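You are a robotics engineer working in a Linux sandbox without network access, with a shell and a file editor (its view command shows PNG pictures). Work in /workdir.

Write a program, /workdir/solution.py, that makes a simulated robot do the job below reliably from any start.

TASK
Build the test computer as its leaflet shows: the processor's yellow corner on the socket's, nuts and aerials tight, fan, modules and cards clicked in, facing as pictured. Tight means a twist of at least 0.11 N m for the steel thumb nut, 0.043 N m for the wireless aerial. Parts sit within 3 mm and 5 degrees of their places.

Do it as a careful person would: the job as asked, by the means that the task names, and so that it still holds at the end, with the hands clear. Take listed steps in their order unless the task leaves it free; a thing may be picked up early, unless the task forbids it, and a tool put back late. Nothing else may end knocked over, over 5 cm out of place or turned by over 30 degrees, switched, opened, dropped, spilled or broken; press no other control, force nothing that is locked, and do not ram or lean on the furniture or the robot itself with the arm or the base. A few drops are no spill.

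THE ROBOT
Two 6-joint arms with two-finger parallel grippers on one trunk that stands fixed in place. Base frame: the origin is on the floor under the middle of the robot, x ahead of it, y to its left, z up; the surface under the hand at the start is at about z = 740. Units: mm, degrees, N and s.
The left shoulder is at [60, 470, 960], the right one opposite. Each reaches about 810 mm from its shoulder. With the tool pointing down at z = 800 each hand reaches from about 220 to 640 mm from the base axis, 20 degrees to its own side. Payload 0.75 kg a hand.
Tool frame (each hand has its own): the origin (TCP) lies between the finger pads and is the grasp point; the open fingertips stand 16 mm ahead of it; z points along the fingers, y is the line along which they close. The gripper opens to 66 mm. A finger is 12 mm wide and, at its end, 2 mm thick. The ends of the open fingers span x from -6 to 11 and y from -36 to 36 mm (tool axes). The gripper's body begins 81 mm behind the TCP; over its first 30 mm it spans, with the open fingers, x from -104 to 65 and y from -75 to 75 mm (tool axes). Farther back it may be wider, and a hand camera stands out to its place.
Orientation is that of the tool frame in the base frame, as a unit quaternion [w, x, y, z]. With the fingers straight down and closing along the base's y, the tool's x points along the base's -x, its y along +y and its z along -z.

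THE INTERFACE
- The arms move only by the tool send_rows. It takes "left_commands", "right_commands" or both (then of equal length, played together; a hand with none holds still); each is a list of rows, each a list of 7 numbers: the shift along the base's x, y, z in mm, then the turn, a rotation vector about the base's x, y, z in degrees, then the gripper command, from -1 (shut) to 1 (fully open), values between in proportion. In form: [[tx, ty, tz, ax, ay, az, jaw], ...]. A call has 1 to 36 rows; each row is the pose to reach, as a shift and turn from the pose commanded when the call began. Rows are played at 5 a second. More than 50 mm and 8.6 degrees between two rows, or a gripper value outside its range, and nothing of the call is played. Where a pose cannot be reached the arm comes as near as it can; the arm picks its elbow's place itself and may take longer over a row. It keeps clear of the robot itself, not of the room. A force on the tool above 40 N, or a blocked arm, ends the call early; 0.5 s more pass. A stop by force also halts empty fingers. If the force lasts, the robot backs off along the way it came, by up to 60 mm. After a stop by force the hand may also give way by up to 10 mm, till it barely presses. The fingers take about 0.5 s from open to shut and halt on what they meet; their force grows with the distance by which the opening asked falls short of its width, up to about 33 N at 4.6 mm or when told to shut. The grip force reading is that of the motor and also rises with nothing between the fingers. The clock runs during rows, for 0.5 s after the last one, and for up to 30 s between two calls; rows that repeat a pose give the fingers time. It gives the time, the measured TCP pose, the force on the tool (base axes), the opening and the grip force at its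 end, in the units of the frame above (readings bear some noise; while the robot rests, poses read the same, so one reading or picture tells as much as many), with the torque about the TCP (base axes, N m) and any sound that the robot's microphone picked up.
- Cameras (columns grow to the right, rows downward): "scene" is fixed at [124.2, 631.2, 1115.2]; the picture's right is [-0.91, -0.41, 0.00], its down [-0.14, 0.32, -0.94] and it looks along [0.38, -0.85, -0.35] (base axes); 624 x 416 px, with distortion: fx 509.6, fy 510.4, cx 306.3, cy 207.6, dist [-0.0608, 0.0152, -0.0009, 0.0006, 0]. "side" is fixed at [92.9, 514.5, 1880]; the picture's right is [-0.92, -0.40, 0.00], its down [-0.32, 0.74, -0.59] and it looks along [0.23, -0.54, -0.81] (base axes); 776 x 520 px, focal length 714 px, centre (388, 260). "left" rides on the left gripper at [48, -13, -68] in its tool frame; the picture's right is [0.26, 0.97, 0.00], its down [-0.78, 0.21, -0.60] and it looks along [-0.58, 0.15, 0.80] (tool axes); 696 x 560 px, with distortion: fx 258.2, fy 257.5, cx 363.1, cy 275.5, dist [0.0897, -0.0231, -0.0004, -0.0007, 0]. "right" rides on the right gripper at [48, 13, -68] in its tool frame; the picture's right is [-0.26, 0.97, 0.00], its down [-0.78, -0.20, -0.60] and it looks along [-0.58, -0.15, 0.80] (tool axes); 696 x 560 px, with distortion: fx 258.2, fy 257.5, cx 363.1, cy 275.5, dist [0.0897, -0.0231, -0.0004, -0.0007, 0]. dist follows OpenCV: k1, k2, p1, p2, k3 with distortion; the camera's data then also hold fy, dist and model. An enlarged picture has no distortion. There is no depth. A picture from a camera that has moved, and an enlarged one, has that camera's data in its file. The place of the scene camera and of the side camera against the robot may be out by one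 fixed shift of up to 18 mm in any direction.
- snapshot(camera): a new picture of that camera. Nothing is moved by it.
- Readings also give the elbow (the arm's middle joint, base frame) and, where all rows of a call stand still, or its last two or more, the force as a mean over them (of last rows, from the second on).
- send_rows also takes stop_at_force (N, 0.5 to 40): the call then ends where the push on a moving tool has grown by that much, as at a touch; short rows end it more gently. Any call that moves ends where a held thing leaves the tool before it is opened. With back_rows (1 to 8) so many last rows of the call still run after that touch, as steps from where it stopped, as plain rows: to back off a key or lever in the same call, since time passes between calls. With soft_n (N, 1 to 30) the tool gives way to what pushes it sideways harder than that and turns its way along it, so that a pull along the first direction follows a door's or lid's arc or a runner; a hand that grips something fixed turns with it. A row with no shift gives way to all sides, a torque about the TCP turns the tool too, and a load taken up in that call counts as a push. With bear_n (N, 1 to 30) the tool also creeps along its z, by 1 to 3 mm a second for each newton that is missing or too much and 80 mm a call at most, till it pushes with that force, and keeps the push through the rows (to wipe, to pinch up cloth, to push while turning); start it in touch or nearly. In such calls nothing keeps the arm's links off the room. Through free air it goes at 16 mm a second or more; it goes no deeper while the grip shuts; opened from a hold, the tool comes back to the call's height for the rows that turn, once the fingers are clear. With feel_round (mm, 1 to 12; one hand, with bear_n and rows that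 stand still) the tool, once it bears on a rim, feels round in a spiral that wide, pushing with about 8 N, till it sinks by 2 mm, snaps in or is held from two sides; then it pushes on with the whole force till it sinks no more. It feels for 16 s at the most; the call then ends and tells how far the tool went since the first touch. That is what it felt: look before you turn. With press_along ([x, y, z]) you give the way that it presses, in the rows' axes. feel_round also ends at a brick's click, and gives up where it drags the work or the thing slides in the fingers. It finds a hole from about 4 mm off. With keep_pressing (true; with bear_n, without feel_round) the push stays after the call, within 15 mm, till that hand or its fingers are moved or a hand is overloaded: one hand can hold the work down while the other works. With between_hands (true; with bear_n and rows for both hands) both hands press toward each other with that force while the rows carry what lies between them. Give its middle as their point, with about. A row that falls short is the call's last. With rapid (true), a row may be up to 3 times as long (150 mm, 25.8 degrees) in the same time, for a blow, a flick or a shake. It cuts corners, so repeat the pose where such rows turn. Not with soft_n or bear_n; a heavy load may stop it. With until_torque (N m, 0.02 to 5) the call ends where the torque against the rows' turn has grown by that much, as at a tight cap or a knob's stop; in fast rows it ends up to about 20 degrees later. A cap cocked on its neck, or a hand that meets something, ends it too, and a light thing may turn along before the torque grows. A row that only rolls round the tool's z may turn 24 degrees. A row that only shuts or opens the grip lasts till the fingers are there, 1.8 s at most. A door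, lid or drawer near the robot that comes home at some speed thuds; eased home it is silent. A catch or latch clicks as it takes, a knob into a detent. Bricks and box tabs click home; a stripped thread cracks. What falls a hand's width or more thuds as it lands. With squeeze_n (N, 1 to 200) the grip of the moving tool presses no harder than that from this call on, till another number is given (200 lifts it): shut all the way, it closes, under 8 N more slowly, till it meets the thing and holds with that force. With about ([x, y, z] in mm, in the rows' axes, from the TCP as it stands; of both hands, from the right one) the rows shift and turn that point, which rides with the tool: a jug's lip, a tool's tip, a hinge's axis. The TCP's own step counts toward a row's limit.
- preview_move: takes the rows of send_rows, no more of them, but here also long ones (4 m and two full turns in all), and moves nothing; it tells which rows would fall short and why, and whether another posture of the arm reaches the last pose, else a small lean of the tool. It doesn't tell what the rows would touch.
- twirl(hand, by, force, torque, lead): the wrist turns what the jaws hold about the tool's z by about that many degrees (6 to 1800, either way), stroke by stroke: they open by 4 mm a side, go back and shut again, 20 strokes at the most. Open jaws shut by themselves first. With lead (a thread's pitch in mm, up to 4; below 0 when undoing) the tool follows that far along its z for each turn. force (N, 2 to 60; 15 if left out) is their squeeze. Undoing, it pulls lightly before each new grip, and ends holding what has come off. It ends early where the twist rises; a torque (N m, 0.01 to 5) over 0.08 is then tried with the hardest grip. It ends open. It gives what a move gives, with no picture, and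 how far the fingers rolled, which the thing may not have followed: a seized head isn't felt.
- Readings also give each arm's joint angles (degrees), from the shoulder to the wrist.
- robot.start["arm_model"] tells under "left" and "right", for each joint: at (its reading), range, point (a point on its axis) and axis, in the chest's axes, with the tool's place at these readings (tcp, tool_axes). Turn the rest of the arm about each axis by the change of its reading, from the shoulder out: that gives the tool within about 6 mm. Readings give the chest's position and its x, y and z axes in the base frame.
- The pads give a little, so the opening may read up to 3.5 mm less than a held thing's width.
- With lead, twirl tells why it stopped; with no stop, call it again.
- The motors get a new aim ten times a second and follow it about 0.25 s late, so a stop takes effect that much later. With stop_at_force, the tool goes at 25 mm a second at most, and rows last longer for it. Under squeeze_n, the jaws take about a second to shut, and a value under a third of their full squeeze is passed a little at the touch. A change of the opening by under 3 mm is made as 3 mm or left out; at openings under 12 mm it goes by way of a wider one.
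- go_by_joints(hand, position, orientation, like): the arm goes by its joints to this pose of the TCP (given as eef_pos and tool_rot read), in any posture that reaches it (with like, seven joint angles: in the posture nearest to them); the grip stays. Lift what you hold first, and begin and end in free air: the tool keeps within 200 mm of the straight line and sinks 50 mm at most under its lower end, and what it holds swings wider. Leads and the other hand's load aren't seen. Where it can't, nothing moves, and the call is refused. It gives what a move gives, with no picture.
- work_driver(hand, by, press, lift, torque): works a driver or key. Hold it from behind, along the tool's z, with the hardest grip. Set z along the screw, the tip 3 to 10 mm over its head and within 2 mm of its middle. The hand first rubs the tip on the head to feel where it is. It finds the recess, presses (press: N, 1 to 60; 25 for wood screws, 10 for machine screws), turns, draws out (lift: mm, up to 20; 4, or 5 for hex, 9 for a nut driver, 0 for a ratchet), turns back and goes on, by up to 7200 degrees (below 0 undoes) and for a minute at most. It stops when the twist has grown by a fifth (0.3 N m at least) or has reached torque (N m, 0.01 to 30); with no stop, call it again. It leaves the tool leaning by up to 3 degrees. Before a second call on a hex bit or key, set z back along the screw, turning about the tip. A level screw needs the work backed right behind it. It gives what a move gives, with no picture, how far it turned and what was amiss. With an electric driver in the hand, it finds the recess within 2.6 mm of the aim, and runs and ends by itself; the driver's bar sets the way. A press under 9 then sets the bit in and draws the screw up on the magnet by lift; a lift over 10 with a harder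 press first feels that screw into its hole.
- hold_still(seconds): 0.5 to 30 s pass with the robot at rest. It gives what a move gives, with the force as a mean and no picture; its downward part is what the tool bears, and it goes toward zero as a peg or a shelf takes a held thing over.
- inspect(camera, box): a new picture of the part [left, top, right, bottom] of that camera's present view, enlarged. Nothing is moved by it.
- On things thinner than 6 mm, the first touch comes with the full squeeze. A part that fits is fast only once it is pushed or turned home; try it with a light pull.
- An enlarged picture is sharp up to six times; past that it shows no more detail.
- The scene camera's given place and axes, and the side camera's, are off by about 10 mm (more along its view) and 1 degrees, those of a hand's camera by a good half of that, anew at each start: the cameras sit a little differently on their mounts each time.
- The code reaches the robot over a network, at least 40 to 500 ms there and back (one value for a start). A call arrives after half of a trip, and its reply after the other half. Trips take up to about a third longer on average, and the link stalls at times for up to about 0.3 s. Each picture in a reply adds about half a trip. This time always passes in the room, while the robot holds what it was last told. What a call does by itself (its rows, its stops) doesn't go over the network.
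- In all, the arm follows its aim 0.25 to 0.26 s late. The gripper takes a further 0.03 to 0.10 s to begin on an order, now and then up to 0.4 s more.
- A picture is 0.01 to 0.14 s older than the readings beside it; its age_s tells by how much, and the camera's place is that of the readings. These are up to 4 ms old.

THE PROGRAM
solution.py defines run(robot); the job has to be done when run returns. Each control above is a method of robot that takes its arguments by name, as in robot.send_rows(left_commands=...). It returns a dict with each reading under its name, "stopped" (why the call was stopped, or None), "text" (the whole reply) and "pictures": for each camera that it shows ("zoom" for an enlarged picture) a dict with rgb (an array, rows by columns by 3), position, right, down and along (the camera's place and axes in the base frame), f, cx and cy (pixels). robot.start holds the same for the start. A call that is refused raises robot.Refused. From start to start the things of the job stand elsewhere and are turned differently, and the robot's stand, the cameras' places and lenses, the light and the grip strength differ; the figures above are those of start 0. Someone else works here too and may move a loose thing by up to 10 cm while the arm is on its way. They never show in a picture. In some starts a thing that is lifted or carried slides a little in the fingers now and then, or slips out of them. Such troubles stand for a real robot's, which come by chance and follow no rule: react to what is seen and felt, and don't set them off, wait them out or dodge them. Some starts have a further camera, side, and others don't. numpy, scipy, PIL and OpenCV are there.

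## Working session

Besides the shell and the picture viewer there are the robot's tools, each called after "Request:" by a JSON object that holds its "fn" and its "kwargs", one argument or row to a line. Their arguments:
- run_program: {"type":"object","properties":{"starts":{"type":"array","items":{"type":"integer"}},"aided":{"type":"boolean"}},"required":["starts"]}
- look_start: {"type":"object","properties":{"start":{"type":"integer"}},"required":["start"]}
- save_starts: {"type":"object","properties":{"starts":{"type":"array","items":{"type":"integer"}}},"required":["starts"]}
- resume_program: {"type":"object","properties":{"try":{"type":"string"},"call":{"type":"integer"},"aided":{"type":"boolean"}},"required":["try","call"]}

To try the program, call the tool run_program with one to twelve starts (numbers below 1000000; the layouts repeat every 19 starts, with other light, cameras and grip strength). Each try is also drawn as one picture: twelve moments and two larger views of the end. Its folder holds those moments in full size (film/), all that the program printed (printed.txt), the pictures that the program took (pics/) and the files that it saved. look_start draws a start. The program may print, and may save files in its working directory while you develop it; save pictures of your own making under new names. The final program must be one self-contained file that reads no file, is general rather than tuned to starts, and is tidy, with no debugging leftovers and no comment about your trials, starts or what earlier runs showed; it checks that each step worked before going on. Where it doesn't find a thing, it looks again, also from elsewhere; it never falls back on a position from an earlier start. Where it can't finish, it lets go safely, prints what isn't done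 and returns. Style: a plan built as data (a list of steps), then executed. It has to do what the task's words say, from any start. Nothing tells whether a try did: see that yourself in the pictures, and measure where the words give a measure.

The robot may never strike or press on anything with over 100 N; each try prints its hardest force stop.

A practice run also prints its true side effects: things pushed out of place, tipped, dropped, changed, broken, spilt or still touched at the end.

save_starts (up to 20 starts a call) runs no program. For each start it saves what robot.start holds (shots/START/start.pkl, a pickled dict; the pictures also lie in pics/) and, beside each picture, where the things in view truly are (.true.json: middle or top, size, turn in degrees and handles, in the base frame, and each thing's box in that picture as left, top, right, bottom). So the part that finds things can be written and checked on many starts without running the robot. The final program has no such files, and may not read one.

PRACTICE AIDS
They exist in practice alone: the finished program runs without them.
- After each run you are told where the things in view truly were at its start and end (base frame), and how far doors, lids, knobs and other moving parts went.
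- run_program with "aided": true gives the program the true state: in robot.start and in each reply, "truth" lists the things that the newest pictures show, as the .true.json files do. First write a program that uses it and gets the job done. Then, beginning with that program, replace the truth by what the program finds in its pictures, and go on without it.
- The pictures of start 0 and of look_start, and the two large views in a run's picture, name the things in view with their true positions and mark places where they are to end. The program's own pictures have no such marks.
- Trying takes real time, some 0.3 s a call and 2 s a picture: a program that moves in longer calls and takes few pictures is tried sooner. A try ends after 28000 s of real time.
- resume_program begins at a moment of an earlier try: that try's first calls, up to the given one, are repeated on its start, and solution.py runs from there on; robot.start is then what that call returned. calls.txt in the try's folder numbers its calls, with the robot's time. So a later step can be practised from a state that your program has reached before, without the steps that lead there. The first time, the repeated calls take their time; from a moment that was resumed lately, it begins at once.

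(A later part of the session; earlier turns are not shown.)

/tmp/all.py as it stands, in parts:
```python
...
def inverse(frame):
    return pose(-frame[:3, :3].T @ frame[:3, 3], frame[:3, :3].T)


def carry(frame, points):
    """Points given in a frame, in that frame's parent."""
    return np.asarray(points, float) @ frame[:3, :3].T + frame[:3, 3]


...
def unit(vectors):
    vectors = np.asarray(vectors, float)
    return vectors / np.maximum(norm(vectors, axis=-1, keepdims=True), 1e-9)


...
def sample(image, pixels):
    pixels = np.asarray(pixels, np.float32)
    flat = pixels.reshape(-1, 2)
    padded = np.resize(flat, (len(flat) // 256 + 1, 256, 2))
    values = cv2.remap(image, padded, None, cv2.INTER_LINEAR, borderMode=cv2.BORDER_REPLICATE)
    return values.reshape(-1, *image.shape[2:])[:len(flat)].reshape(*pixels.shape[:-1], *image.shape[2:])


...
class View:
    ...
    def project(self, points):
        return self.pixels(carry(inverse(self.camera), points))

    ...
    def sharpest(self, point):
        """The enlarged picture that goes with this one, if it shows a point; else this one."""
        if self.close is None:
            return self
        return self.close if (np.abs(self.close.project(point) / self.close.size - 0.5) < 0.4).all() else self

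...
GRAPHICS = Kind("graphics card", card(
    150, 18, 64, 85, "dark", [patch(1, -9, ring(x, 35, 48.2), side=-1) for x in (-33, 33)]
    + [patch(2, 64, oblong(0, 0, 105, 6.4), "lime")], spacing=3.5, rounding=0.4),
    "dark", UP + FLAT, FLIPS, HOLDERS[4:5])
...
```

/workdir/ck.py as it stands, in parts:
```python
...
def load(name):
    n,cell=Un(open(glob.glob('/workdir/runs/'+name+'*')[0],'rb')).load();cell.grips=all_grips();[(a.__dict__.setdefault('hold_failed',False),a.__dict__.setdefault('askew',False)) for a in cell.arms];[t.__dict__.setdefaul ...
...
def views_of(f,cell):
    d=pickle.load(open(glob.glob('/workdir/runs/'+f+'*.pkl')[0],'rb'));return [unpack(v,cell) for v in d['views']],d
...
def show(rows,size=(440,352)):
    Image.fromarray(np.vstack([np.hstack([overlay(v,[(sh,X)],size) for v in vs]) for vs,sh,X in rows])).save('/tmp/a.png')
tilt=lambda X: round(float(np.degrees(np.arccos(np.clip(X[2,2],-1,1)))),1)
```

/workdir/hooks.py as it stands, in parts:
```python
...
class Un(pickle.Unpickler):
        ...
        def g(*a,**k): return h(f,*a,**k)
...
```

```bash
cd /workdir; cat src/b_shape.py src/c_view.py; cat hooks.py
```

```text
from a_geom import *


# ---------------------------------------------------------------- shapes

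def box(x, y, size_x, size_y, low, high, colour=None):
    """A solid (its middle, half its size, and a radius that is zero for a box) with its colour."""
    return np.array([x, y, (low + high) / 2, size_x / 2, size_y / 2, (high - low) / 2, 0]), colour


def rod(x, y, diameter, low, high, colour=None, foot=None):
    """An upright rod; with foot, it is so much thicker at its lower end."""
    radius = diameter / 2
    return np.array([x, y, (low + high) / 2, radius, radius, (high - low) / 2, (foot or diameter) / 2]), colour


def patch(axis, level, corners, colour=None, side=1):
    """A flat mark on the face across an axis; the corners give the two other coordinates."""
    return np.insert(np.array(corners, float), axis, level, axis=1), side * np.eye(3)[axis], colour


def oblong(u, v, size_u, size_v):
    return [(u + a * size_u / 2, v + b * size_v / 2) for a, b in ((-1, -1), (1, -1), (1, 1), (-1, 1))]


def ring(u, v, diameter):
    angles = np.linspace(0, 2 * np.pi, int(np.clip(2.5 * diameter, 14, 48)), endpoint=False)
    return np.c_[u + diameter / 2 * np.cos(angles), v + diameter / 2 * np.sin(angles)]


def pick_some(count, total):
    return np.random.default_rng(0).permutation(total)[:count]


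def depth_in(solids, points):
    """Signed distance of each point to the nearest of some solids (negative inside)."""
    if len(points) > 6000:
        return np.concatenate([depth_in(solids, points[first:first + 6000]) for first in range(0, len(points), 6000)])
    local = np.abs(points[:, None] - solids[:, :3])
    beyond = local - solids[:, 3:6]
    rods = solids[:, 6] > 0
    if rods.any():
        beyond[:, rods, 0] = np.hypot(local[:, rods, 0], local[:, rods, 1]) - solids[rods, 3]
        beyond[:, rods, 1] = -1e3
    return (norm(np.maximum(beyond, 0), axis=2) + np.minimum(beyond.max(2), 0)).min(1)


def hides(solids, eye, points, margin=-0.25):
    """Which points the solids, grown by a margin, hide from the eye."""
    ray = eye - points
    ray = np.where(np.abs(ray) < 1e-6, 1e-6, ray)[:, None].astype(np.float32)
    start = (points[:, None] - solids[:, :3]).astype(np.float32)
    half = np.maximum(solids[:, 3:6] + margin, 0.01).astype(np.float32)
    middle, width = -start / ray, half / np.abs(ray)
    enter, leave = middle - width, middle + width
    rods = solids[:, 6] > 0
    if rods.any():
        flat, across = start[:, rods, :2], ray[..., :2]
        length = (across ** 2).sum(2)
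        nearest = -(flat * across).sum(2) / length
        chord = half[rods, 0] ** 2 - ((flat + nearest[..., None] * across) ** 2).sum(2)
        chord = np.sign(chord) * np.sqrt(np.abs(chord) / length)
        enter[:, rods, 0], leave[:, rods, 0] = nearest - chord, nearest + chord
    return (np.maximum(enter.max(2), 0) < np.minimum(leave.min(2), 1)).any(1)


class Shape:
    """Boxes and upright rods with flat marks on them, sampled along their edges and over their faces."""

    def __init__(self, solids, marks=(), spacing=2.5, rounding=0.0):
        self.solids = np.array([solid for solid, _ in solids])
        self.spacing, self.rounding = spacing, rounding
        self.low = (self.solids[:, :3] - self.solids[:, 3:6]).min(0)
        self.high = (self.solids[:, :3] + self.solids[:, 3:6]).max(0)
        self.middle, self.radius = (self.low + self.high) / 2, norm(self.high - self.low) / 2
        self.corners = np.array(list(itertools.product(*zip(self.low, self.high))))
        edges, faces, self.flanks = [], [], []
        for solid, colour in solids:
            (self._add_rod if solid[6] else self._add_box)(solid, colour, edges, faces)
        self.points = np.vstack([face[0] for face in faces])
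        self.normals = np.vstack([np.broadcast_to(face[1], face[0].shape) for face in faces])
        self.colours = np.concatenate([[face[2] or ""] * len(face[0]) for face in faces]).astype("U8")
        for corners, normal, colour in marks:
            self._add_mark(corners, normal, colour, edges)
        outside = depth_in(self.solids, self.points + 0.3 * self.normals) > 0
        self.points, self.normals, self.colours = self.points[outside], self.normals[outside], self.colours[outside]
        self.edges = np.vstack(edges)
        self.skin = np.vstack([self.points, self.edges[:, 0]])
        cells = np.unique((self.skin // 7).astype(int), axis=0, return_index=True)[1]
        self.balls = np.c_[self.skin[cells], np.full(len(cells), 4.5)]
        body = self.edges[depth_in(self.solids[[colour != "gold" for _, colour in solids]], self.edges[:, 0]) < 1, 0]
        middles = np.vstack([solid[:3] + side * np.diag(solid[3:6]) for solid, colour in solids for side in (-1, 1)
                             if colour != "gold"])
        self.feet = np.insert(np.vstack([body[pick_some(60, len(body))], middles]), 3, 0, axis=1)

    def _line(self, start, end, one, other):
        """Rows of point, direction and the normals of the two faces that meet there."""
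        length = norm(end - start)
        count = max(1, round(length / self.spacing), min(4, int(length / 1.7)))
        points = start + np.outer((np.arange(count) + 0.5) / count, end - start)
        return np.stack(np.broadcast_arrays(points, unit(end - start), one, other), 1)

    def _spread(self, half):
        count = max(1, int(round(half / self.spacing)))
        return ((np.arange(count) + 0.5) / count * 2 - 1) * half

    def _add_box(self, solid, colour, edges, faces):
        middle, half = solid[:3], solid[3:6]
        for axis in range(3):
            along, one, other = np.roll(np.eye(3), -axis, 0)
            for a, b in itertools.product((-1, 1), repeat=2):
                corner = middle + (a * one + b * other) * half
                edges.append(self._line(corner - along * half, corner + along * half, a * one, b * other))
            face = grid(self._spread(half @ one), self._spread(half @ other)) @ [one, other]
            faces += [(middle + side * along * half + face, side * along, colour) for side in (-1, 1)]

    def _add_rod(self, solid, colour, edges, faces):
        middle, up = solid[:3], np.array([0, 0, 1.0])
        out = np.insert(unit(ring(0, 0, 2 * solid[3])), 2, 0, axis=1)
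        for side, radius in ((-1, solid[6]), (1, solid[3])):
            end = middle + side * up * solid[5]
            edges.append(np.stack(np.broadcast_arrays(end + out * radius, np.cross(up, out), out, side * up), 1))
            faces.append((end + out[::3] * radius * 0.7, side * up, colour))
        levels = self._spread(solid[5])
        radii = np.interp(levels, (-solid[5], solid[5]), solid[[6, 3]])
        faces += [(middle + level * up + out[::2] * radius, out[::2], colour) for level, radius in zip(levels, radii)]
        self.flanks.append((np.stack(np.broadcast_arrays(middle + levels[:, None] * up, up, up, up), 1), radii))

    def _add_mark(self, corners, normal, colour, edges):
        edges += [self._line(a, b, normal, normal) for a, b in zip(corners, np.roll(corners, -1, 0))]
        inward = np.cross(normal, np.roll(corners, -1, 0) - corners)
        inward *= np.sign((corners.mean(0) - corners[0]) @ inward[0])
        on_face = np.abs((self.points - corners[0]) @ normal) < 0.8
        within = (((self.points[:, None] - corners) * unit(inward)).sum(2) > -1).all(1)
        keep = ~(on_face & within)
        inner = corners.mean(0) + np.concatenate([(corners - corners.mean(0))[::1 + len(corners) // 8] * share
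                                                  for share in (0.3, 0.6)])
        self.points = np.vstack([self.points[keep], inner])
        self.normals = np.vstack([self.normals[keep], np.broadcast_to(normal, inner.shape)])
        self.colours = np.concatenate([self.colours[keep], [colour or ""] * len(inner)])

    def only_marks(self, colour):
        """This shape with no edges but those of its marks, and without its main colour."""
        marks = copy.copy(self)
        marks.colours = np.where(self.colours == colour, "", self.colours)
        marks.edges, marks.flanks = self.edges[(self.edges[:, 2] * self.edges[:, 3]).sum(1) > 0.9], []
        return marks

    def outline(self, eye):
        """Points and directions of the edges that an eye sees."""
        edges = [self.edges]
        for line, radii in self.flanks:
            toward = (eye - line[0, 0]) * [1, 1, 0]
            share = radii[0] / max(norm(toward), radii[0] + 1e-3)
            for side in (-1, 1):
                out = unit(toward) * share + side * np.cross([0, 0, 1], unit(toward)) * np.sqrt(1 - share ** 2)
                edges.append(np.stack(np.broadcast_arrays(line[:, 0] + np.outer(radii, out), line[:, 1],
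                                                          unit(toward), -unit(toward)), 1))
        points, along, one, other = np.vstack(edges).transpose(1, 0, 2)
        ray = unit(eye - points)
        fronts = np.stack([(one * ray).sum(1), (other * ray).sum(1)])
        rim, seen = fronts.min(0) < 0.02, fronts.max(0) > 0.03
        seen[seen] = ~hides(self.solids, eye, points[seen])
        if self.rounding:
            out = unit(np.cross(along, ray))
            out *= np.sign((out * (one + other)).sum(1, keepdims=True))
            corner = np.abs((one * other).sum(1, keepdims=True)) < 0.5
            points = points + corner * self.rounding * (np.where(rim[:, None], out, unit(one + other)) - one - other)
        return points[seen], along[seen]
from b_shape import *


# ---------------------------------------------------------------- pictures and fitting

def sample(image, pixels):
    pixels = np.asarray(pixels, np.float32)
    flat = pixels.reshape(-1, 2)
    padded = np.resize(flat, (len(flat) // 256 + 1, 256, 2))
    values = cv2.remap(image, padded, None, cv2.INTER_LINEAR, borderMode=cv2.BORDER_REPLICATE)
    return values.reshape(-1, *image.shape[2:])[:len(flat)].reshape(*pixels.shape[:-1], *image.shape[2:])


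def stroke_scores(strokes, pixels, tangents):
    """What View.strokes holds at some pixels, for edges that run along the tangents."""
    way = np.round(np.arctan2(tangents[..., 1], tangents[..., 0]) * 8 / np.pi).astype(int) % 8
    columns, rows = np.moveaxis(np.clip(pixels + 0.5, 0, np.array(strokes.shape[:0:-1]) - 1).astype(int), -1, 0)
    return strokes[way, rows, columns]


class View:
    """A picture with its lens, the pose of its camera and the pixels that the fingers leave free."""

    def __init__(self, picture, camera):
        self.camera = camera
        self.rgb = picture["rgb"]
        self.focal = np.array([picture["f"], picture.get("fy", picture["f"])], float)
        self.centre = np.array([picture["cx"], picture["cy"]], float)
        self.lens = np.array(picture.get("dist", np.zeros(5)), float)
        self.size = np.array(self.rgb.shape[1::-1])
        self.free = np.ones(self.rgb.shape[:2], np.float32)
        self.smooth = cv2.GaussianBlur(self.rgb.astype(np.float32), (0, 0), 0.7)
        self.mat, self.materials, self.close, self.doubt = None, None, None, 0.05

    def pixels(self, local):
        """Pixels of points that are given in the camera's frame."""
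        depth = np.maximum(local[..., 2], 1e-3)
        x, y = local[..., 0] / depth, local[..., 1] / depth
        if self.lens.any():
            k1, k2, p1, p2, k3 = self.lens
            r = np.minimum(x * x + y * y, 3.2)
            grow = 1 + r * (k1 + r * (k2 + r * k3))
            x, y = (x * grow + 2 * p1 * x * y + p2 * (r + 2 * x * x), y * grow + p1 * (r + 2 * y * y) + 2 * p2 * x * y)
        return np.clip(np.stack([x, y], -1) * self.focal + self.centre, -1e4, 1e4)

    def project(self, points):
        return self.pixels(carry(inverse(self.camera), points))

    def rays(self, pixels):
        """Directions, in the world, in which pixels look."""
        flat = (np.asarray(pixels, float).reshape(-1, 2) - self.centre) / self.focal
        guess = flat.copy()
        for _ in range(12 if self.lens.any() else 0):
            guess += 0.9 * (flat - (self.pixels(np.c_[guess, np.ones(len(guess))]) - self.centre) / self.focal)
        return unit(np.c_[guess, np.ones(len(guess))]) @ self.camera[:3, :3].T

    def shows(self, pixels, border=3):
        inside = ((pixels >= border) & (pixels < self.size - 1 - border)).all(-1)
        return inside & (sample(self.free, pixels) > 0.9) if inside.any() else inside

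    def sharpest(self, point):
        """The enlarged picture that goes with this one, if it shows a point; else this one."""
        if self.close is None:
            return self
        return self.close if (np.abs(self.close.project(point) / self.close.size - 0.5) < 0.4).all() else self

    def strokes(self, reach):
        """For each of eight directions, how much of an edge runs that way within reach of each pixel."""
        shade = np.log(self.smooth + 12)
        right, down = cv2.Sobel(shade, -1, 1, 0, scale=1 / 8), cv2.Sobel(shade, -1, 0, 1, scale=1 / 8)
        rr, rd, dd = (right * right).mean(2), (right * down).mean(2), (down * down).mean(2)
        maps = []
        for angle in np.arange(8) * np.pi / 8:
            along = np.abs(rr * np.cos(angle) ** 2 + rd * np.sin(2 * angle) + dd * np.sin(angle) ** 2)
            rise = np.maximum(np.sqrt(np.abs(rr + dd - along)) - 1.5 * np.sqrt(along) - 0.005, 0).astype(np.float32)
            wide = cv2.dilate(rise / (rise + 0.03) * self.free, np.ones((2 * reach + 1, 2 * reach + 1)))
            maps.append(cv2.GaussianBlur(wide, (0, 0), 0.7 * reach))
        return np.stack(maps)

    def slopes(self, frame, points):
        """Pixels of a frame's points, and how they move as the frame is nudged."""
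        to_camera = inverse(self.camera)
        lever = points @ frame[:3, :3].T
        local = carry(to_camera, lever + frame[:3, 3])
        pixels = self.pixels(local)
        by_shift = np.stack([self.pixels(local + 0.01 * axis) - pixels for axis in to_camera[:3, :3].T], -1) / 0.01
        return pixels, np.concatenate([by_shift, np.radians(np.cross(lever[:, None], by_shift))], -1)


class Edges:
    """The steps in brightness or colour that lie across a shape's edges in one view."""

    def __init__(self, view, shape, frame, reach, others=()):
        eye = view.camera[:3, 3]
        points, along = shape.outline(carry(inverse(frame), eye))
        world = carry(frame, points)
        pixels = view.project(world)
        tangent = view.project(world + 0.1 * along @ frame[:3, :3].T) - pixels
        scale = view.focal[0] / norm(world - eye, axis=1)
        keep = view.shows(pixels) & (norm(tangent, axis=1) > 0.025 * scale)
        for solids, place in others:
            if keep.any():
                back = inverse(place)
                keep[keep] = ~hides(solids, carry(back, eye), carry(back, world[keep]))
        self.view, self.points, self.pixels = view, points[keep], pixels[keep]
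        self.count = keep.sum()
        if not self.count:
            return
        self.scale = np.median(scale[keep])
        tangent = unit(tangent[keep])
        self.normals = tangent[:, ::-1] * [1, -1]
        self.rarity = self._rarity(tangent)
        self.weights = self._uncrowded(tangent) * self.rarity
        span = np.ceil(np.clip(reach * self.scale, 2, 60)) + 2
        steps = np.arange(-span, span + 0.1, 0.5)
        line = self.pixels[:, None] + steps[:, None] * self.normals[:, None]
        wide = np.clip(0.3 * shape.spacing * self.scale, 0.7, 2.5)
        profile = sum(sample(view.smooth, line + side * wide * tangent[:, None]) for side in (-1, 0, 1)) / 3
        rise = np.sqrt(((profile[:, 3:] - profile[:, :-3]) ** 2).mean(2))
        before, here, after = rise[:, :-2], rise[:, 1:-1], rise[:, 2:]
        peak = (here > before) & (here >= after) & view.shows(line[:, 2:-3], 1)
        self.places = steps[2:-3] + 0.25 + 0.25 * (before - after) / np.minimum(before + after - 2 * here, -1e-6)
        contrast = np.maximum(here - 1.2, 0) / (2.5 + 0.03 * profile[:, 2:-3].mean(2))
        self.strength = peak * contrast / (1 + contrast)

    def _rarity(self, tangent):
        """More weight for edges that run a way that few others do, such as the ends of a long thing."""
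        squares = (tangent @ tangent[::1 + self.count // 80].T) ** 2
        rarity = ((squares ** 4).mean(1) + 0.01) ** -0.65
        return rarity / rarity.mean()

    def _uncrowded(self, tangent):
        """Less weight for edges that run too close beside each other to be told apart."""
        weights = np.ones(self.count)
        one, other = cKDTree(self.pixels).query_pairs(6, output_type="ndarray").T
        across = np.abs(((self.pixels[one] - self.pixels[other]) * self.normals[one]).sum(1))
        close = (across > 0.6) & (across < 3) & (np.abs((tangent[one] * tangent[other]).sum(1)) > 0.97)
        weights[one[close]] = weights[other[close]] = 0.25
        return weights

    def match(self, frame, spread):
        """For each edge point: the way to its likeliest step, that step's worth, and the point's slopes."""
        pixels, slopes = self.view.slopes(frame, self.points)
        way = self.places - ((pixels - self.pixels) * self.normals).sum(1, keepdims=True)
        worth = self.strength * np.exp(-0.5 * (way / max(spread * self.scale, 0.9)) ** 2)
        best = np.arange(self.count), worth.argmax(1)
        return way[best], worth[best], (slopes * self.normals[..., None]).sum(1)
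import pickle,time,os,io,traceback,glob
from PIL import Image
np.set_printoptions(precision=2,suppress=True,linewidth=200)
G=globals()
class Rec:
    def __init__(s,robot,n=0): s.r=robot;s.n=n;s.start=robot.start;s.Refused=robot.Refused;s.last=None;s.log=open('log.txt','a');s.t=0
    def __getattr__(s,name):
        def f(**k):
            s.n+=1;r=getattr(s.r,name)(**k)
            if 'left_eef_pos' in r: s.last=r;s.t=r.get('time_s',0)
            extra=[l for l in r['text'].split('\n') if not l.startswith(('left_','right_','time_s','chest')) and 'joints allow' not in l and 'stops so far' not in l and name not in('snapshot','inspect')]
            if extra: say('   >>',name,' / '.join(extra)[:300])
            return r
        return f
REC=[None];ECHO=[False];import sys
def say(*a):
    t=f'[{REC[0].n}] '+' '.join(str(x) for x in a);ECHO[0] and sys.stdout.write(t+'\n');REC[0].log.write(t+'\n');REC[0].log.flush()
NAMED={k:v for k,v in G.items() if isinstance(v,(Kind,Shape,Thing))}
NAMED.update({k+'.shape':v.shape for k,v in list(NAMED.items()) if isinstance(v,Kind)})
IDS={id(v):k for k,v in NAMED.items()}
class Pk(pickle.Pickler):
    def persistent_id(s,o):
        if id(o) in IDS: return IDS[id(o)]
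        if isinstance(o,Rec): return '@robot'
        if isinstance(o,type) and G.get(o.__name__) is o and o.__module__==Cell.__module__: return '#'+o.__name__
class Un(pickle.Unpickler):
    def persistent_load(s,k): return REC[0] if k=='@robot' else G[k[1:]] if k[0]=='#' else NAMED[k]
def checkpoint(cell,label):
    g=cell.__dict__.pop('grips',None)
    with open(f'ck_{REC[0].n:04d}_{label.replace(" ","_")}.pkl','wb') as f: Pk(f).dump((REC[0].n,cell))
    cell.grips=g
def begin(robot):
    REC[0]=Rec(robot)
    if RESUME:
        n,cell=Un(open(glob.glob('/workdir/runs/'+RESUME+'*')[0],'rb')).load();REC[0].n=n
        say('resumed; joint mismatch',[np.abs(a.read-Arm(a.side,robot.start).read).max().round(2) for a in cell.arms])
    else:
        cell=Cell(REC[0]);cell.grips=all_grips();take_stock(cell);checkpoint(cell,'stock')
    for a in cell.arms: (a.__dict__.setdefault('hold_failed',False),a.__dict__.setdefault('askew',False))
    for t in cell.things: t.__dict__.setdefault("turned",0.)
    cell.grips=all_grips();return cell
def overlay(v,items,size=(330,264)):
    k=2;im=np.ascontiguousarray(cv2.resize((255*(v.rgb/255.)**(1/1.3)).astype(np.uint8),None,fx=k,fy=k,interpolation=cv2.INTER_CUBIC));U=[]
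    for sh,X in items:
        u=(v.project(carry(X,sh.outline(carry(inverse(X),v.camera[:3,3]))[0]))+.5)*k-.5;U.append(u)
    u=np.clip(U[0],0,im.shape[1::-1]) if len(U[0]) else np.array([[0,0],im.shape[1::-1]]);c=(u.min(0)+u.max(0))/2;h=float(np.clip(max((u.max(0)-u.min(0))*[.5,.625])*1.35,60,im.shape[1]/2))
    im=cv2.resize(cv2.getRectSubPix(im,(int(2*h),int(1.6*h)),(float(c[0]),float(c[1]))),size,interpolation=cv2.INTER_AREA)
    for j,u in enumerate(U):
        for p in (u-c)*size[0]/int(2*h)+np.array(size)/2-.5:
            if np.abs(p).max()<2000: cv2.circle(im,(int(p[0]*16),int(p[1]*16)),12,((255,0,255),(0,255,0))[j>0],-1,cv2.LINE_AA,4)
    return im
def shot(label,views,items):
    os.makedirs('dbg',exist_ok=True);im=np.hstack([overlay(v,items) for v in views]);cv2.putText(im,f'{REC[0].n} {label}',(3,14),0,.45,(255,255,0),1)
    Image.fromarray(im).save(f'dbg/{REC[0].n:04d}_{label.replace(" ","_")}.jpg',quality=88)
def pack(v): return None if v is None else dict(picture=v.picture,camera=v.camera,free=np.packbits(v.free>.5),doubt=v.doubt,mat=v.mat,close=pack(v.close),side=v.arm.side)
def keep(label,views,**k):
    if KEEP[0]: os.makedirs('dbg',exist_ok=True);pickle.dump(dict(views=[pack(v) for v in views],**k),open(f'dbg/{REC[0].n:04d}_{label.replace(" ","_")}.pkl','wb'))
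KEEP=[True]
def wrap(name,owner=None):
    def deco(h):
        f=getattr(owner,name) if owner else G[name]
        def g(*a,**k): return h(f,*a,**k)
        setattr(owner,name,g) if owner else G.__setitem__(name,g)
    return deco
def tilt(X): return round(float(np.degrees(np.arccos(np.clip(X[2,2],-1,1)))),1)
@wrap('measure')
def _(f,cell,part,views,*a,**k):
    arm=part.holder;before=arm.in_hand;keep('hand',views,kind=part.name,tool=arm.tool,in_hand=before,grip=arm.grip,others=hiders(cell,part));r=f(cell,part,views,*a,**k)
    say('  measure',part.name,f'sup {r:.2f} gap {arm.gap:.1f}','change',offset(np.eye(4),inverse(PINCH)@arm.in_hand@inverse(before)@PINCH),'doubt',np.array([v.doubt for v in views]))
    shot('hand',[v.close or v for v in views],[(part.shape,part.frame)]);return r
@wrap('find',Search)
def _(f,s,kind,*a,**k):
    q,X=f(s,kind,*a,**k)
    if X is not None and a:
        c=carry(X,kind.shape.middle);say('  find',kind.name,f'{q:.2f}',c,'tilt',tilt(X),'moved %.1f %.0f'%apart(X@pose(kind.shape.middle),a[0][0]@pose(kind.shape.middle)),'twins',np.array(s.weighed[-len(kind.twins):]))
        shot('find',[v.sharpest(c) for v in s.views],[(kind.shape,X)]);keep('find',s.views,kind=kind.name,hint=a[0][0],found=X,known=[(IDS.get(id(a)),b) for a,b in s.known])
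    elif q<.33: say('  coarse',kind.name,f'{q:.2f}')
    return q,X
@wrap('solve',Transfer)
def _(f,T):
    T.links=None;t0=time.process_time();r=f(T);a,g,act,tg=r
    say('  plan',T.part.name,a.side,act,f'{time.process_time()-t0:.1f}s',f'{(T.start+T.end).min():.1f}' if not T.links else f'{T.links[0]:.1f} '+' '.join('LR'[l[0]]+':'+l[2] for l in T.links[1]));return r
FITS=[None]
@wrap('fit')
def _(f,*a,**k):
    r=f(*a,**k);FITS[0]=(a,r);return r
@wrap('take')
def _(f,cell,arm,part,grip,width,gap):
    X=part.frame;FITS[0]=None
    try: return f(cell,arm,part,grip,width,gap)
    finally:
        if FITS[0]:
            a,(Y,sup)=FITS[0];say('  take',part.name,arm.side,f'tilt {180-tilt(Y@grip):.0f} open {gap:.0f} sup {sup:.2f} refit',offset(X,Y),f'gap {arm.gap:.1f}/{width}','miss',offset(Y@grip,arm.tool));shot('take',a[2],[(part.shape,Y)])
def part_of(cell,kind): return [t for t in cell.things if t.kind is kind and not t.fitted][0]
def state(cell,arm): 
    r=REC[0].last;return f"F {np.array(r.get(arm.side+'_mean force',r[arm.side+'_force']))} T {np.array(r[arm.side+'_torque'])}"
@wrap('jaws',Cell)
def _(f,cell,arm,gap,**k):
    r=f(cell,arm,gap,**k)
    if gap==0: say('  shut',arm.side,f'gap {arm.gap:.1f} force',r[arm.side+'_finger_force'])
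    return r
@wrap('send',Cell)
def _(f,cell,arm,reads,*a,**k):
    before=arm.read;r=f(cell,arm,reads,*a,**k);moved=next((q for q in reads[::-1] if np.abs(q-reads[-1]).max()>1e-6),before)
    with open('moves.txt','a') as o: o.write(' '.join(f'{v:.3f}' for v in np.r_[REC[0].n,arm.sign,bool(k.get('relax')),k.get('loads') is not None,cell.grips[arm.held.kind].weight if arm.held else 0,before,arm.aim,unchain(arm.sign,arm.command),arm.read,arm.lean,arm.trim,reads[-1]-moved])+'\n')
    return r
@wrap('land',Cell)
def _(f,cell,arm,frame,*a,**k):
    n=REC[0].n;r=f(cell,arm,frame,*a,**k);say('  land',REC[0].n-n,'calls',offset(frame,arm.tool));return r
@wrap('press',Cell)
def _(f,cell,arm,frames,point,forces):
    cell.n_heard=len(cell.heard);r=f(cell,arm,frames,point,forces)
    if VERBOSE[0]: say('    press',len(frames),f'{np.max(forces):.0f}N',(arm.held.frame[:3,3]-point).round(1))
    return r
VERBOSE=[True]
@wrap('seen_at')
def _(f,cell,part,place,*a):
    r=f(cell,part,place,*a);b=FITS[0][0];Y,s=r;say('  seat',part.name,f'{s:.2f}',offset(place,Y));shot('seat',b[2],[(part.shape,Y)]);return r
@wrap('follow_board',Cell)
def _(f,cell,A):
    r=f(cell,A)
    if r[0,3]: say('  board slid',offset(np.eye(4),A))
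    return r
@wrap('weigh',Search)
def _(f,s,kind,*a):
    r=f(s,kind,*a);s.weighed=getattr(s,'weighed',[])+[r[0]];return r
@wrap('best_stroke')
def _(f,cell,part,*a):
    t0=time.process_time();r=f(cell,part,*a);say('  stroke',r[0].side,'spare',r[2],'len',len(r[3])*STROKE_STEP,'tilt',180-tilt(r[3][0]),r[3][0][:3,3],f'{time.process_time()-t0:.1f}s');return r
@wrap('set_in')
def _(f,cell,part,step):
    checkpoint(cell,'held '+part.name);say('  set_in',part.holder.side,'tilt',180-tilt(step.place@inverse(part.holder.in_hand)));return f(cell,part,step)
@wrap('tighten')
def _(f,cell,part,step):
    checkpoint(cell,'loose '+part.name);return f(cell,part,step)
QUICK=[False]
class Enough(Exception): pass
@wrap('send',Cell)
def _(f,cell,arm,reads,*a,**k):
    if 'until_torque' in k and QUICK[0]:
        cell.strokes+=1
        if cell.strokes>QUICK[0]: cell.quick_arm=arm;raise Enough
    try: return f(cell,arm,reads,*a,**k)
    except Stopped as e:
        say('  stopped',e);raise
@wrap('tighten')
def _(f,cell,part,step):
    cell.strokes=0
    try: return f(cell,part,step)
    except Enough:
        arm=cell.quick_arm;cell.jaws(arm,arm.gap+12,squeeze_n=200);draw_back(cell,arm,part);seen_at(cell,part,part.frame,(arm,))
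def dev_run(robot,steps=None,quick=0):
    QUICK[0]=quick;t0=time.time();cell=begin(robot);bad=[0];times=[f'stock {time.time()-t0:.0f}']
    def pr(*a):
        REC[0].log.write('!! '+' '.join(map(str,a))+'\n');REC[0].log.flush();sys.stdout.write(f'!! [{REC[0].n}] '+' '.join(map(str,a))[:200]+'\n');bad[0]+=1
        if bad[0]>11: raise Enough
    G['print']=pr
    for i in steps or range(len(PLAN)):
        if i in cell.__dict__.setdefault('did',set()): continue
        t0=time.time();say('STEP',i,PLAN[i].title,f'sim {REC[0].t:.0f}s');bad[0]=0
        try: carry_out(cell,PLAN[i]);cell.did.add(i);checkpoint(cell,f'done{i}');times.append(f'{i}:{time.time()-t0:.0f}')
        except (Enough,Setback): checkpoint(cell,f'failed{i}');times.append(f'{i}:FAILED');bad[0]=-99;withdraw(cell)
    withdraw(cell);sys.stdout.write(' '.join(times)+f' calls {REC[0].n} sim {REC[0].t:.0f} MB {__import__("resource").getrusage(0).ru_maxrss//1024}\n')
@wrap('feel_in',Cell)
def _(f,cell,arm,force,**k):
    r=f(cell,arm,force,**k);say('    bear',force,k,arm.held.frame[:3,3].round(1));return r
@wrap('shove')
def _(f,cell,part):
    checkpoint(cell,'shove');m=part.middle;r=f(cell,part);say('  shoved',part.name,part.middle-m);return r
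def late_stock(cell,upto):
    cell.robot.start['pictures']={sd:cell.robot.snapshot(camera=sd)['pictures'][sd] for sd in('left','right')}
    views=look_round(cell)
    cell.things=[Thing("mainboard",MAINBOARD,np.eye(4),veil=1,fitted=True),Thing("tray",TRAY,np.eye(4),veil=1),Thing("deck",DECK,cell.arms[0].base,veil=1),find_leaflet(views)]
    kinds=list(KINDS)
    for st in PLAN[:upto]:
        kinds.remove(st.kind);cell.things.append(Thing(st.kind.name,st.kind.shape,above(st.place,-st.thread.travel if st.thread else 0),st.kind,fitted=True))
    S=search_in(cell,views)
    for k in kinds:
        q,X=S.find(k);cell.things.append(Thing(k.name,k.shape,X,k));S.take(k.shape,X)
    cell.did=set(range(upto))
def late(upto): G['take_stock']=lambda cell: late_stock(cell,upto)
@wrap('come_near')
def _(f,cell,arm,poses):
    try: return f(cell,arm,poses)
    except NoWay:
        say('  no way',arm.side,[(p[:3,3].round(),float(arm.margin(p).round(1))) for p in poses]);checkpoint(cell,'noway');raise
@wrap('send',Cell)
def _(f,cell,arm,reads,*a,**k):
    if 'until_torque' not in k: return f(cell,arm,reads,*a,**k)
    try: return f(cell,arm,reads,*a,**k)
    finally: say('  stroke end',state(cell,arm),f'gap {arm.gap:.1f}',offset(arm.tool_at(reads[-1]),arm.tool))
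```

```bash
cd /workdir; cat > t_.py <<'E'
from ck import *
import collections
rows=collections.defaultdict(list)
for f in sorted(glob.glob('runs/0[3-5]*/dbg/*_find.pkl')+glob.glob('runs/0[3-5]*/dbg/*_hand.pkl')):
    try: d=pickle.load(open(f,'rb'))
    except Exception as e: continue
    if d['kind'] in('graphics card','sound card','processor'): rows[d['kind']].append(f)
for k,v in rows.items(): print(k,len(v),sum('find' in f for f in v))
pickle.dump(dict(rows),open('/tmp/facing_files.pkl','wb'))
E
time ./py t_.py; cat src/p_hold.py; du -sh runs; df -h /workdir | tail -1
```

```text
processor 139 35
graphics card 204 51
sound card 110 33
from o_plan import *


# ---------------------------------------------------------------- taking, passing on and letting go

PINCH = pose((3.5, 0, 12))              # where the pads hold a part, in the tool's frame
BACKS = (45, 30, 60, 80, 100, 20)       # from how far back a hand may come in


def above(frame, height):
    return shifted(frame, -height * DOWN)


def backed(tool, distance):
    return tool @ pose((0, 0, -distance))


def pinched(arm, in_hand):
    """The pose in the hand that is nearest to a given one and lies flat between the pads."""
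    nominal = inverse(PINCH) @ inverse(arm.grip)
    step = offset(np.eye(4), inverse(PINCH) @ in_hand @ inverse(nominal))
    return PINCH @ nudged(np.eye(4), step * [1, 0, 1, 0, 1, 0]) @ nominal


def hiders(cell, part):
    """The solids near a part that may hide it, with their poses."""
    return [(thing.shape.solids, thing.frame) for thing in cell.things if thing.frame is not None and thing is not part
            and norm(thing.middle - part.middle) < thing.shape.radius + part.shape.radius + 60]


def spread_between(shape, one, other):
    """How far the corners of a shape lie apart at two poses, at the most."""
    return norm(carry(one, shape.corners) - carry(other, shape.corners), axis=1).max()


def measure(cell, part, views, swing=8):
    """Fits a held part's pose in the hand to some views, that hand's first; gives how well the edges support it.

    The part may have swung between the pads by about so many degrees; the greater a change, the more support it needs.
    """
    arm, shape, random = part.holder, part.shape, np.random.default_rng(0)
    pinch, expected = arm.tool @ PINCH, arm.tool @ pinched(arm, arm.in_hand)
    slopes = block_diag(pinch[:3, :3].T, pinch[:3, :3].T)
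    slopes[:3, 3:] = pinch[:3, :3].T @ np.radians(np.cross(np.eye(3), pinch[:3, 3] - expected[:3, 3])).T
    belief = slopes.T @ trust((4, 0.3, 4), (0.8, swing, 0.8)) @ slopes
    sharp, own, others = [copy.copy(view.close or view) for view in views], views[0].doubt, hiders(cell, part)
    for view, enlarged in zip(views, sharp):
        enlarged.doubt = 0.1 if view.arm is arm else np.hypot(own, view.doubt)
    search = Search(sharp, [], [], (0, 0), (5, 5))

    def slid(starts, count, spreads):
        """The likeliest of many poses that lie slid between the pads from some poses."""
        slides = random.normal(size=(count, 6)) * [1, 0, 1, 0, swing / 4, 0] * np.resize(spreads, (count, 1))
        slides = np.array([pinch @ nudged(np.eye(4), slide) for slide in slides]) @ inverse(pinch)
        frames = (slides[:, None] @ starts).reshape(-1, 4, 4)
        return frames[np.argsort(-search.edge_score(shape, frames, sharp, 100))]

    def worth(found):
        change = np.tanh(spread_between(shape, found[0], expected) / 5) * (0.02 if len(views) > 1 else 0.1)
        colours = search.colour_score(shape, found[0][None], sharp, 900)[0] * (1 - search.spill(part.kind, found[0]))
        return found[1] * (0.15 + colours) * (1 - change)

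    def best_of(starts):
        return max((fit(shape, start, sharp, (1.2, 0.8, 0.5, 0.3, 0.25), (expected, belief), others)
                    for start in starts), key=worth)
    starts = []
    for start in slid(expected[None], 4000, (1.5, 3, 4, 7))[:150]:
        if len(starts) < 10 and all(spread_between(shape, start, other) > 3 for other in starts):
            starts.append(start)
    frame, support = best_of([expected] + [slid(start[None], 8 * swing, 0.6)[0] for start in starts])
    sight = unit(frame[:3, 3] - views[0].camera[:3, 3])
    for way in (sight, frame[:3, np.argmax(shape.high - shape.low)], sight):
        frame, support = best_of([shifted(frame, step * way) for step in (0, -1.5, 1.5, -3, 3)])
    if support < 0.25 + 0.17 * np.tanh(spread_between(shape, frame, expected) / 10):
        frame, support = arm.tool @ arm.in_hand, 0
    arm.in_hand = inverse(arm.tool) @ frame
    if len(views) > 1 and support > 0.35 and views[1].doubt < own:
        seen = fit(shape, frame, [views[1].close or views[1]], (0.5, 0.3), (frame, trust(own, 0.01)), others)[0]
        arm.local = pose(seen[:3, 3] - frame[:3, 3]) @ arm.local
    part.frame = arm.tool @ arm.in_hand
    return support


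def around(part, frame=None):
    """Points that frame a part in a picture."""
    shape = part.shape
    return carry(part.frame if frame is None else frame, shape.middle + 1.2 * (shape.corners - shape.middle))


def gauge(cell, part, watcher=None):
    """Sees how a part lies in the hand, again if it has slid; the other hand may watch from the side."""
    check_hold(part.holder)
    for swing in (8, 8, 45):
        before = part.frame
        views = cell.looks((part.holder, watcher), around(part))
        support = measure(cell, part, views, swing)
        if support > 0.35 and (spread_between(part.shape, before, part.frame) < 4 or swing > 8):
            break


def check_hold(arm):
    """Makes sure that a part is still between the fingers as it was; one that is gone is looked for below them."""
    part = arm.held
    if part and not -4.5 < arm.gap - arm.width < 2.5:
        if arm.gap > 2:
            arm.width, arm.askew = arm.gap + 1, True
            raise Setback(f"the {part.name} has gone askew in the {arm.side} hand")
        arm.held, part.holder, part.frame = None, None, above(part.frame, PCB - part.middle[2])
        raise Setback(f"the {part.name} has slipped from the {arm.side} hand")


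def come_near(cell, arm, poses):
    """Takes an arm through free air to the first of some poses that it can get to."""
    for frame in poses:
        if arm.margin(frame) > -1:
            with contextlib.suppress(NoWay):
                return cell.travel(arm, frame)
    raise NoWay(f"no free way for the {arm.side} arm")


def approach(cell, arm, part, tool, gap):
    """Opens a hand and takes it to where it can come straight in to a pose on a part; shuns that grip if it cannot."""
    cell.jaws(arm, gap, squeeze_n=200)
    way = np.array([backed(tool, back) for back in range(0, max(BACKS) + 1, 5)])
    room = np.minimum.accumulate(cell.room(carry_balls(way, hand_balls(arm.sign, gap)), [part]).min(1))
    try:
        come_near(cell, arm, [way[back // 5] for back in BACKS if room[back // 5] > min(room[0], 1.5) - 1])
    except NoWay:
        cell.grips[part.kind].shun(inverse(part.frame) @ tool)
        raise


def take(cell, arm, part, grip, width, gap):
    """Closes a hand on a part, whether that lies or is held out by the other hand."""
    approach(cell, arm, part, part.frame @ grip, gap)
    if part.holder:
        gauge(cell, part, arm)
    view = cell.look(arm, around(part)).sharpest(part.middle)
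    view.doubt = 0.05
    prior = part.frame, trust(1.2, 2)
    place, support = fit(part.shape, part.frame, [view], (2, 1.2, 0.7, 0.4), prior, hiders(cell, part))
    if support < 0.3:
        raise Setback(f"the {part.name} is not where it was")
    tool = place @ grip
    landed = cell.land(arm, tool, tool[:3, 2], (14, 8, 4), [(0, 0, TIP)], (1.3, 1.1))
    arm.grip, arm.width = grip, width
    if landed and gap > width + 9:
        cell.jaws(arm, width + 6)
    in_hand = pinched(arm, inverse(arm.tool) @ place)
    if landed:
        cell.jaws(arm, 0)
    if not (landed and -4.5 < arm.gap - width < 4):
        cell.grips[part.kind].shun(grip)
        cell.jaws(arm, gap)
        draw_back(cell, arm, part)
        raise Setback(f"the {arm.side} hand did not get hold of the {part.name}")
    arm.held, arm.in_hand, arm.width, part.holder = part, in_hand, max(width, arm.gap), arm
    arm.hold_failed = arm.askew = False


def draw_back(cell, arm, part):
    """Draws an open hand back from a part, as far as it takes to be clear of it."""
    tool, balls = arm.tool_at(arm.aim), hand_balls(arm.sign, arm.gap)
    skin = carry(inverse(tool) @ part.frame, part.shape.skin)
    within = TIP - skin[np.abs(skin[:, 0]) < 30, 2].min(initial=TIP)
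    for back in (max(40, within + 12), 40, 25, 15):
        way = np.array(between(tool, backed(tool, back), 5))
        if arm.margin(way[-1]) > -2 and (back == 15 or cell.room(carry_balls(way, balls), [part]).min() > 0):
            return cell.line(arm, way[-1], 8, relax=True)


def let_go(cell, arm, gap, place=None):
    """Opens a hand and draws it back; the part stays at a place, or in the other hand."""
    part, arm.held = arm.held, None
    if part.holder is arm:
        part.holder, part.frame = None, place
    cell.jaws(arm, gap)
    draw_back(cell, arm, part)


def pick_up(cell, arm, part, grips):
    """Takes a lying part by a grip, lifts it, and sees how it lies in the hand."""
    _, tools, gaps = hold_costs(cell, arm, part, part.frame, grips)
    part.frame = tools[0] @ inverse(grips.frames[0])
    cell.make_way(arm)
    take(cell, arm, part, grips.frames[0], grips.widths[0], gaps[0])
    cell.line(arm, above(arm.tool_at(arm.aim), LIFT), 5, relax=True)
    gauge(cell, part)


def place_for_hand(cell, part, place, nearest=True):
    """Of a place's like poses, the one nearest to a held part or best for its hand; and the opening to let go with."""
    arm = part.holder
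    grips = cell.grips[part.kind].with_taken(inverse(arm.in_hand), arm.width).only([-1])
    if nearest:
        grips.alike = min(grips.alike, key=lambda like: apart(place @ like, part.frame)[1])[None]
    costs, tools, gaps = hold_costs(cell, arm, part, place, grips)
    if not np.isfinite(costs[0]):
        raise Setback(f"the {part.name} has shifted in the {arm.side} hand")
    return tools[0] @ arm.in_hand, gaps[0]


def carry_over(cell, part, place, heights):
    """Brings a held part over a place."""
    arm, place = part.holder, place_for_hand(cell, part, place, False)[0]
    come_near(cell, arm, [above(place, height) @ inverse(arm.in_hand) for height in heights])
    check_hold(arm)


def ease_down(cell, part, place, low, patience):
    """Lowers a held part to a height over a place, and stirs it where it sticks; gives the height that it gets to."""
    arm, stuck = part.holder, 0
    grip, height = inverse(arm.in_hand), part.frame[2, 3] - place[2, 3]
    while height > low + 0.7 and stuck <= patience:
        if stuck < 2:
            lower = above(place, max(height - 3.5, low - 0.5)) @ grip
            cell.press(arm, [lower] * 3, place[:3, 3], 2 * stuck)
        else:
            angles, radius = np.arange(1, 17) * np.pi / 4, 0.8 * (stuck - 1)
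            twists = np.sin(1.5 * angles) * 40 / (30 + part.shape.radius)
            stirs = np.c_[np.cos(angles), np.sin(angles), np.zeros((16, 3)), twists]
            frames = [nudged(above(place, height - 1), radius * stir) @ grip for stir in (*stirs, *np.zeros((2, 6)))]
            cell.press(arm, frames, place[:3, 3], 2.5)
        before, height = height, part.frame[2, 3] - place[2, 3]
        stuck = stuck + 1 if height > before - 0.7 else 0
    return height


def push_home(cell, part, place, most):
    """Pushes a held part down harder and harder, up to a force, till it clicks or turns out to stand on a rim."""
    arm, heights, aim = part.holder, [part.frame[2, 3] - place[2, 3]], np.inf
    for force in range(4, most + 1, 4):
        aim = max(min(aim, heights[-1] - 1), 0)
        cell.press(arm, [above(place, aim) @ inverse(arm.in_hand)] * 4, place[:3, 3], force - np.array([2, 0, 0, 0]))
        heights.append(part.frame[2, 3] - place[2, 3])
        gives_way = norm(part.frame[:2, 3] - place[:2, 3]) > 4 or heights[-1] < -4
        if "snap" in cell.heard or gives_way or (force >= 16 and heights[-1] > max(heights[1] - 0.5, 3)):
            break
    tool = above(place, max(heights[-1], 0)) @ inverse(arm.in_hand)
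    cell.press(arm, [tool] * 4, place[:3, 3], force * np.array([0.6, 0.3, 0, 0]))


def shoves(cell, part):
    """Ways and lengths by which a lying part can slide freely to where a hand gets at it, the best first."""
    skin = carry_balls(part.frame, np.insert(part.shape.skin[::3], 3, 0, axis=1))
    least, options = min(cell.room(skin, [part]).min(), 0) - 1.5, []
    long_axis = part.frame[:3, np.argmax(part.shape.high - part.shape.low)]
    for angle in range(0, 360, 30):
        way = rz(angle) @ unit(long_axis * [1, 1, 0] + [1e-6, 0, 0])
        for length in range(5, 71, 5):
            moved = shifted(part.frame, length * way)
            on_table = (np.abs(part.middle[:2] + length * way[:2]) < (-FRONT - 25, 440)).all()
            if not on_table or cell.room(skin + np.r_[length * way, 0], [part]).min() < least:
                break
            if length % 15 == 10 and length > 15:
                cost = min(hold_costs(cell, arm, part, moved, cell.grips[part.kind])[0].min() for arm in cell.arms)
                options.append((min(cost, 30) + 0.02 * length + cell.whims(1)[0], way, length))
    return [option[1:] for option in sorted(options, key=lambda option: option[0])]


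def pushers(cell, arm, part, way, length):
    """The first and last pose for shut fingers that push a part along a way, with how awkward that is; or None."""
    skin = carry(part.frame, part.shape.skin)
    skin = skin[np.abs((skin - part.middle) @ np.cross(way, UP[0])) < 4]
    low = min(skin[skin @ way < (skin @ way).min() + 4, 2].min() + 2, part.middle[2])
    rear = part.middle + ((skin - part.middle) @ way).min() * way
    tools = np.array([pose((*rear[:2], height), facing(rz(heading) @ ry(-tilt) @ DOWN, roll)) @ pose((-3.5, 0, -TIP))
                      for height in np.linspace(low, max(skin[:, 2].max() - 3.5, low), 3) for tilt in range(0, 50, 8)
                      for heading in (range(0, 360, 20) if tilt else [0]) for roll in range(0, 360, 20)])
    steps = [pose(-8 * way - rise * DOWN) for rise in (30, 10)]
    steps += [pose(gone * way) for gone in np.linspace(-8, length - 3, 8)]
    margin = np.min([arm.margin(step @ tools) for step in (*steps[:3], steps[-1])], 0)
    tools, margin, balls = tools[margin > -0.7], margin[margin > -0.7], hand_balls(arm.sign, 0)
    local = carry_balls(inverse(part.frame) @ tools, balls)[..., :3]
    touch = depth_in(part.shape.solids, local.reshape(-1, 3)).reshape(local.shape[:2]) - balls[:, 3]
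    costs = 3 * np.exp(-margin / 2) + 2 * np.abs(tools[:, :3, 0] @ way) + 6 * tools[:, 2, 2]
    costs += 0.3 * (tools[:, 2, 3] - low)
    costs[(touch.min(1) < -6) | (touch[:, balls[:, 2] < -5].min(1) < -3)] = np.inf
    slack = np.full(len(tools), np.inf)
    for step in steps:
        some = np.isfinite(costs)
        room = cell.room(carry_balls(step @ tools[some], balls), [part])
        slack[some] = np.minimum(slack[some], (room - needed_room(balls)).min(1))
        costs[slack < -0.5 - 0.5 * min(cell.setbacks, 3)] = np.inf
    if not np.isfinite(costs).any():
        return None
    costs += 3 * np.exp(-slack)
    return costs.min(), arm, steps[2] @ tools[costs.argmin()], steps[-1] @ tools[costs.argmin()]


def shove(cell, part):
    """Pushes a lying part that no hand can get at to a better place; gives whether there was a way to."""
    for way, length in shoves(cell, part)[:10]:
        options = [option for arm in cell.arms if (option := pushers(cell, arm, part, way, length))]
        if options:
            _, arm, first, last = min(options, key=lambda option: option[0])
            cell.make_way(arm)
            cell.jaws(arm, 0)
            come_near(cell, arm, [above(first, height) for height in (30, 45, 20)])
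            cell.look(arm)
            if cell.land(arm, first, DOWN, (14, 8, 4), [(0, 0, TIP)], (1.5, 1)):
                part.frame = shifted(part.frame, length * way)
                cell.line(arm, last, 3, stop_at_force=25)
            cell.line(arm, shifted(arm.tool_at(arm.aim), -4 * way - 30 * DOWN), 6, relax=True)
            cell.jaws(arm, OPEN)
            return True
    return False
18G	runs
/dev/vda        252G   21G   61G  26% /
real	0m13.593s
user	0m1.428s
sys	0m4.288s
```

```bash
cd /workdir; cat > t_.py <<'E'
from ck import *
F=pickle.load(open('/tmp/facing_files.pkl','rb'))
cell=load('052_start70/ck_5644')
ims=[]
def rect(v,X,side):
    xs,zs=np.meshgrid(np.arange(-85,85,1.),np.arange(74,-4,-1.))
    P=np.stack([xs,np.full(xs.shape,9.*side),zs],-1)
    return sample(v.smooth,v.project(carry(X,P)))
for f in [f for f in F['graphics card'] if 'find' in f][-30:]:
    vs,d=views_of(f[5:-4],cell);X=d['found'];c=carry(X,GRAPHICS.shape.middle)
    for v in vs:
        s=v.sharpest(c);e=unit(carry(inverse(X),s.camera[:3,3])-GRAPHICS.shape.middle)
        side=int(np.sign(e[1]))
        im=rect(s,X,side);g=np.log(im+8);m=np.median(g[15:60,20:150]);im=np.clip((g-m)*200+128,0,255).astype(np.uint8)
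        im=np.ascontiguousarray(im)
        cv2.putText(im,f"{f.split('/')[1][:3]}_{f.split('/')[1][9:]} {'RING' if side<0 else 'plain'} {abs(e[1]):.2f}",(1,9),0,.33,(255,255,0),1);ims.append(im)
while len(ims)%8: ims.append(0*ims[0])
Image.fromarray(np.vstack([np.hstack(ims[i:i+8]) for i in range(0,len(ims),8)])).save('/tmp/a.png')
E
time ./py t_.py
```

```text
real	0m3.356s
user	0m3.031s
sys	0m0.154s
```

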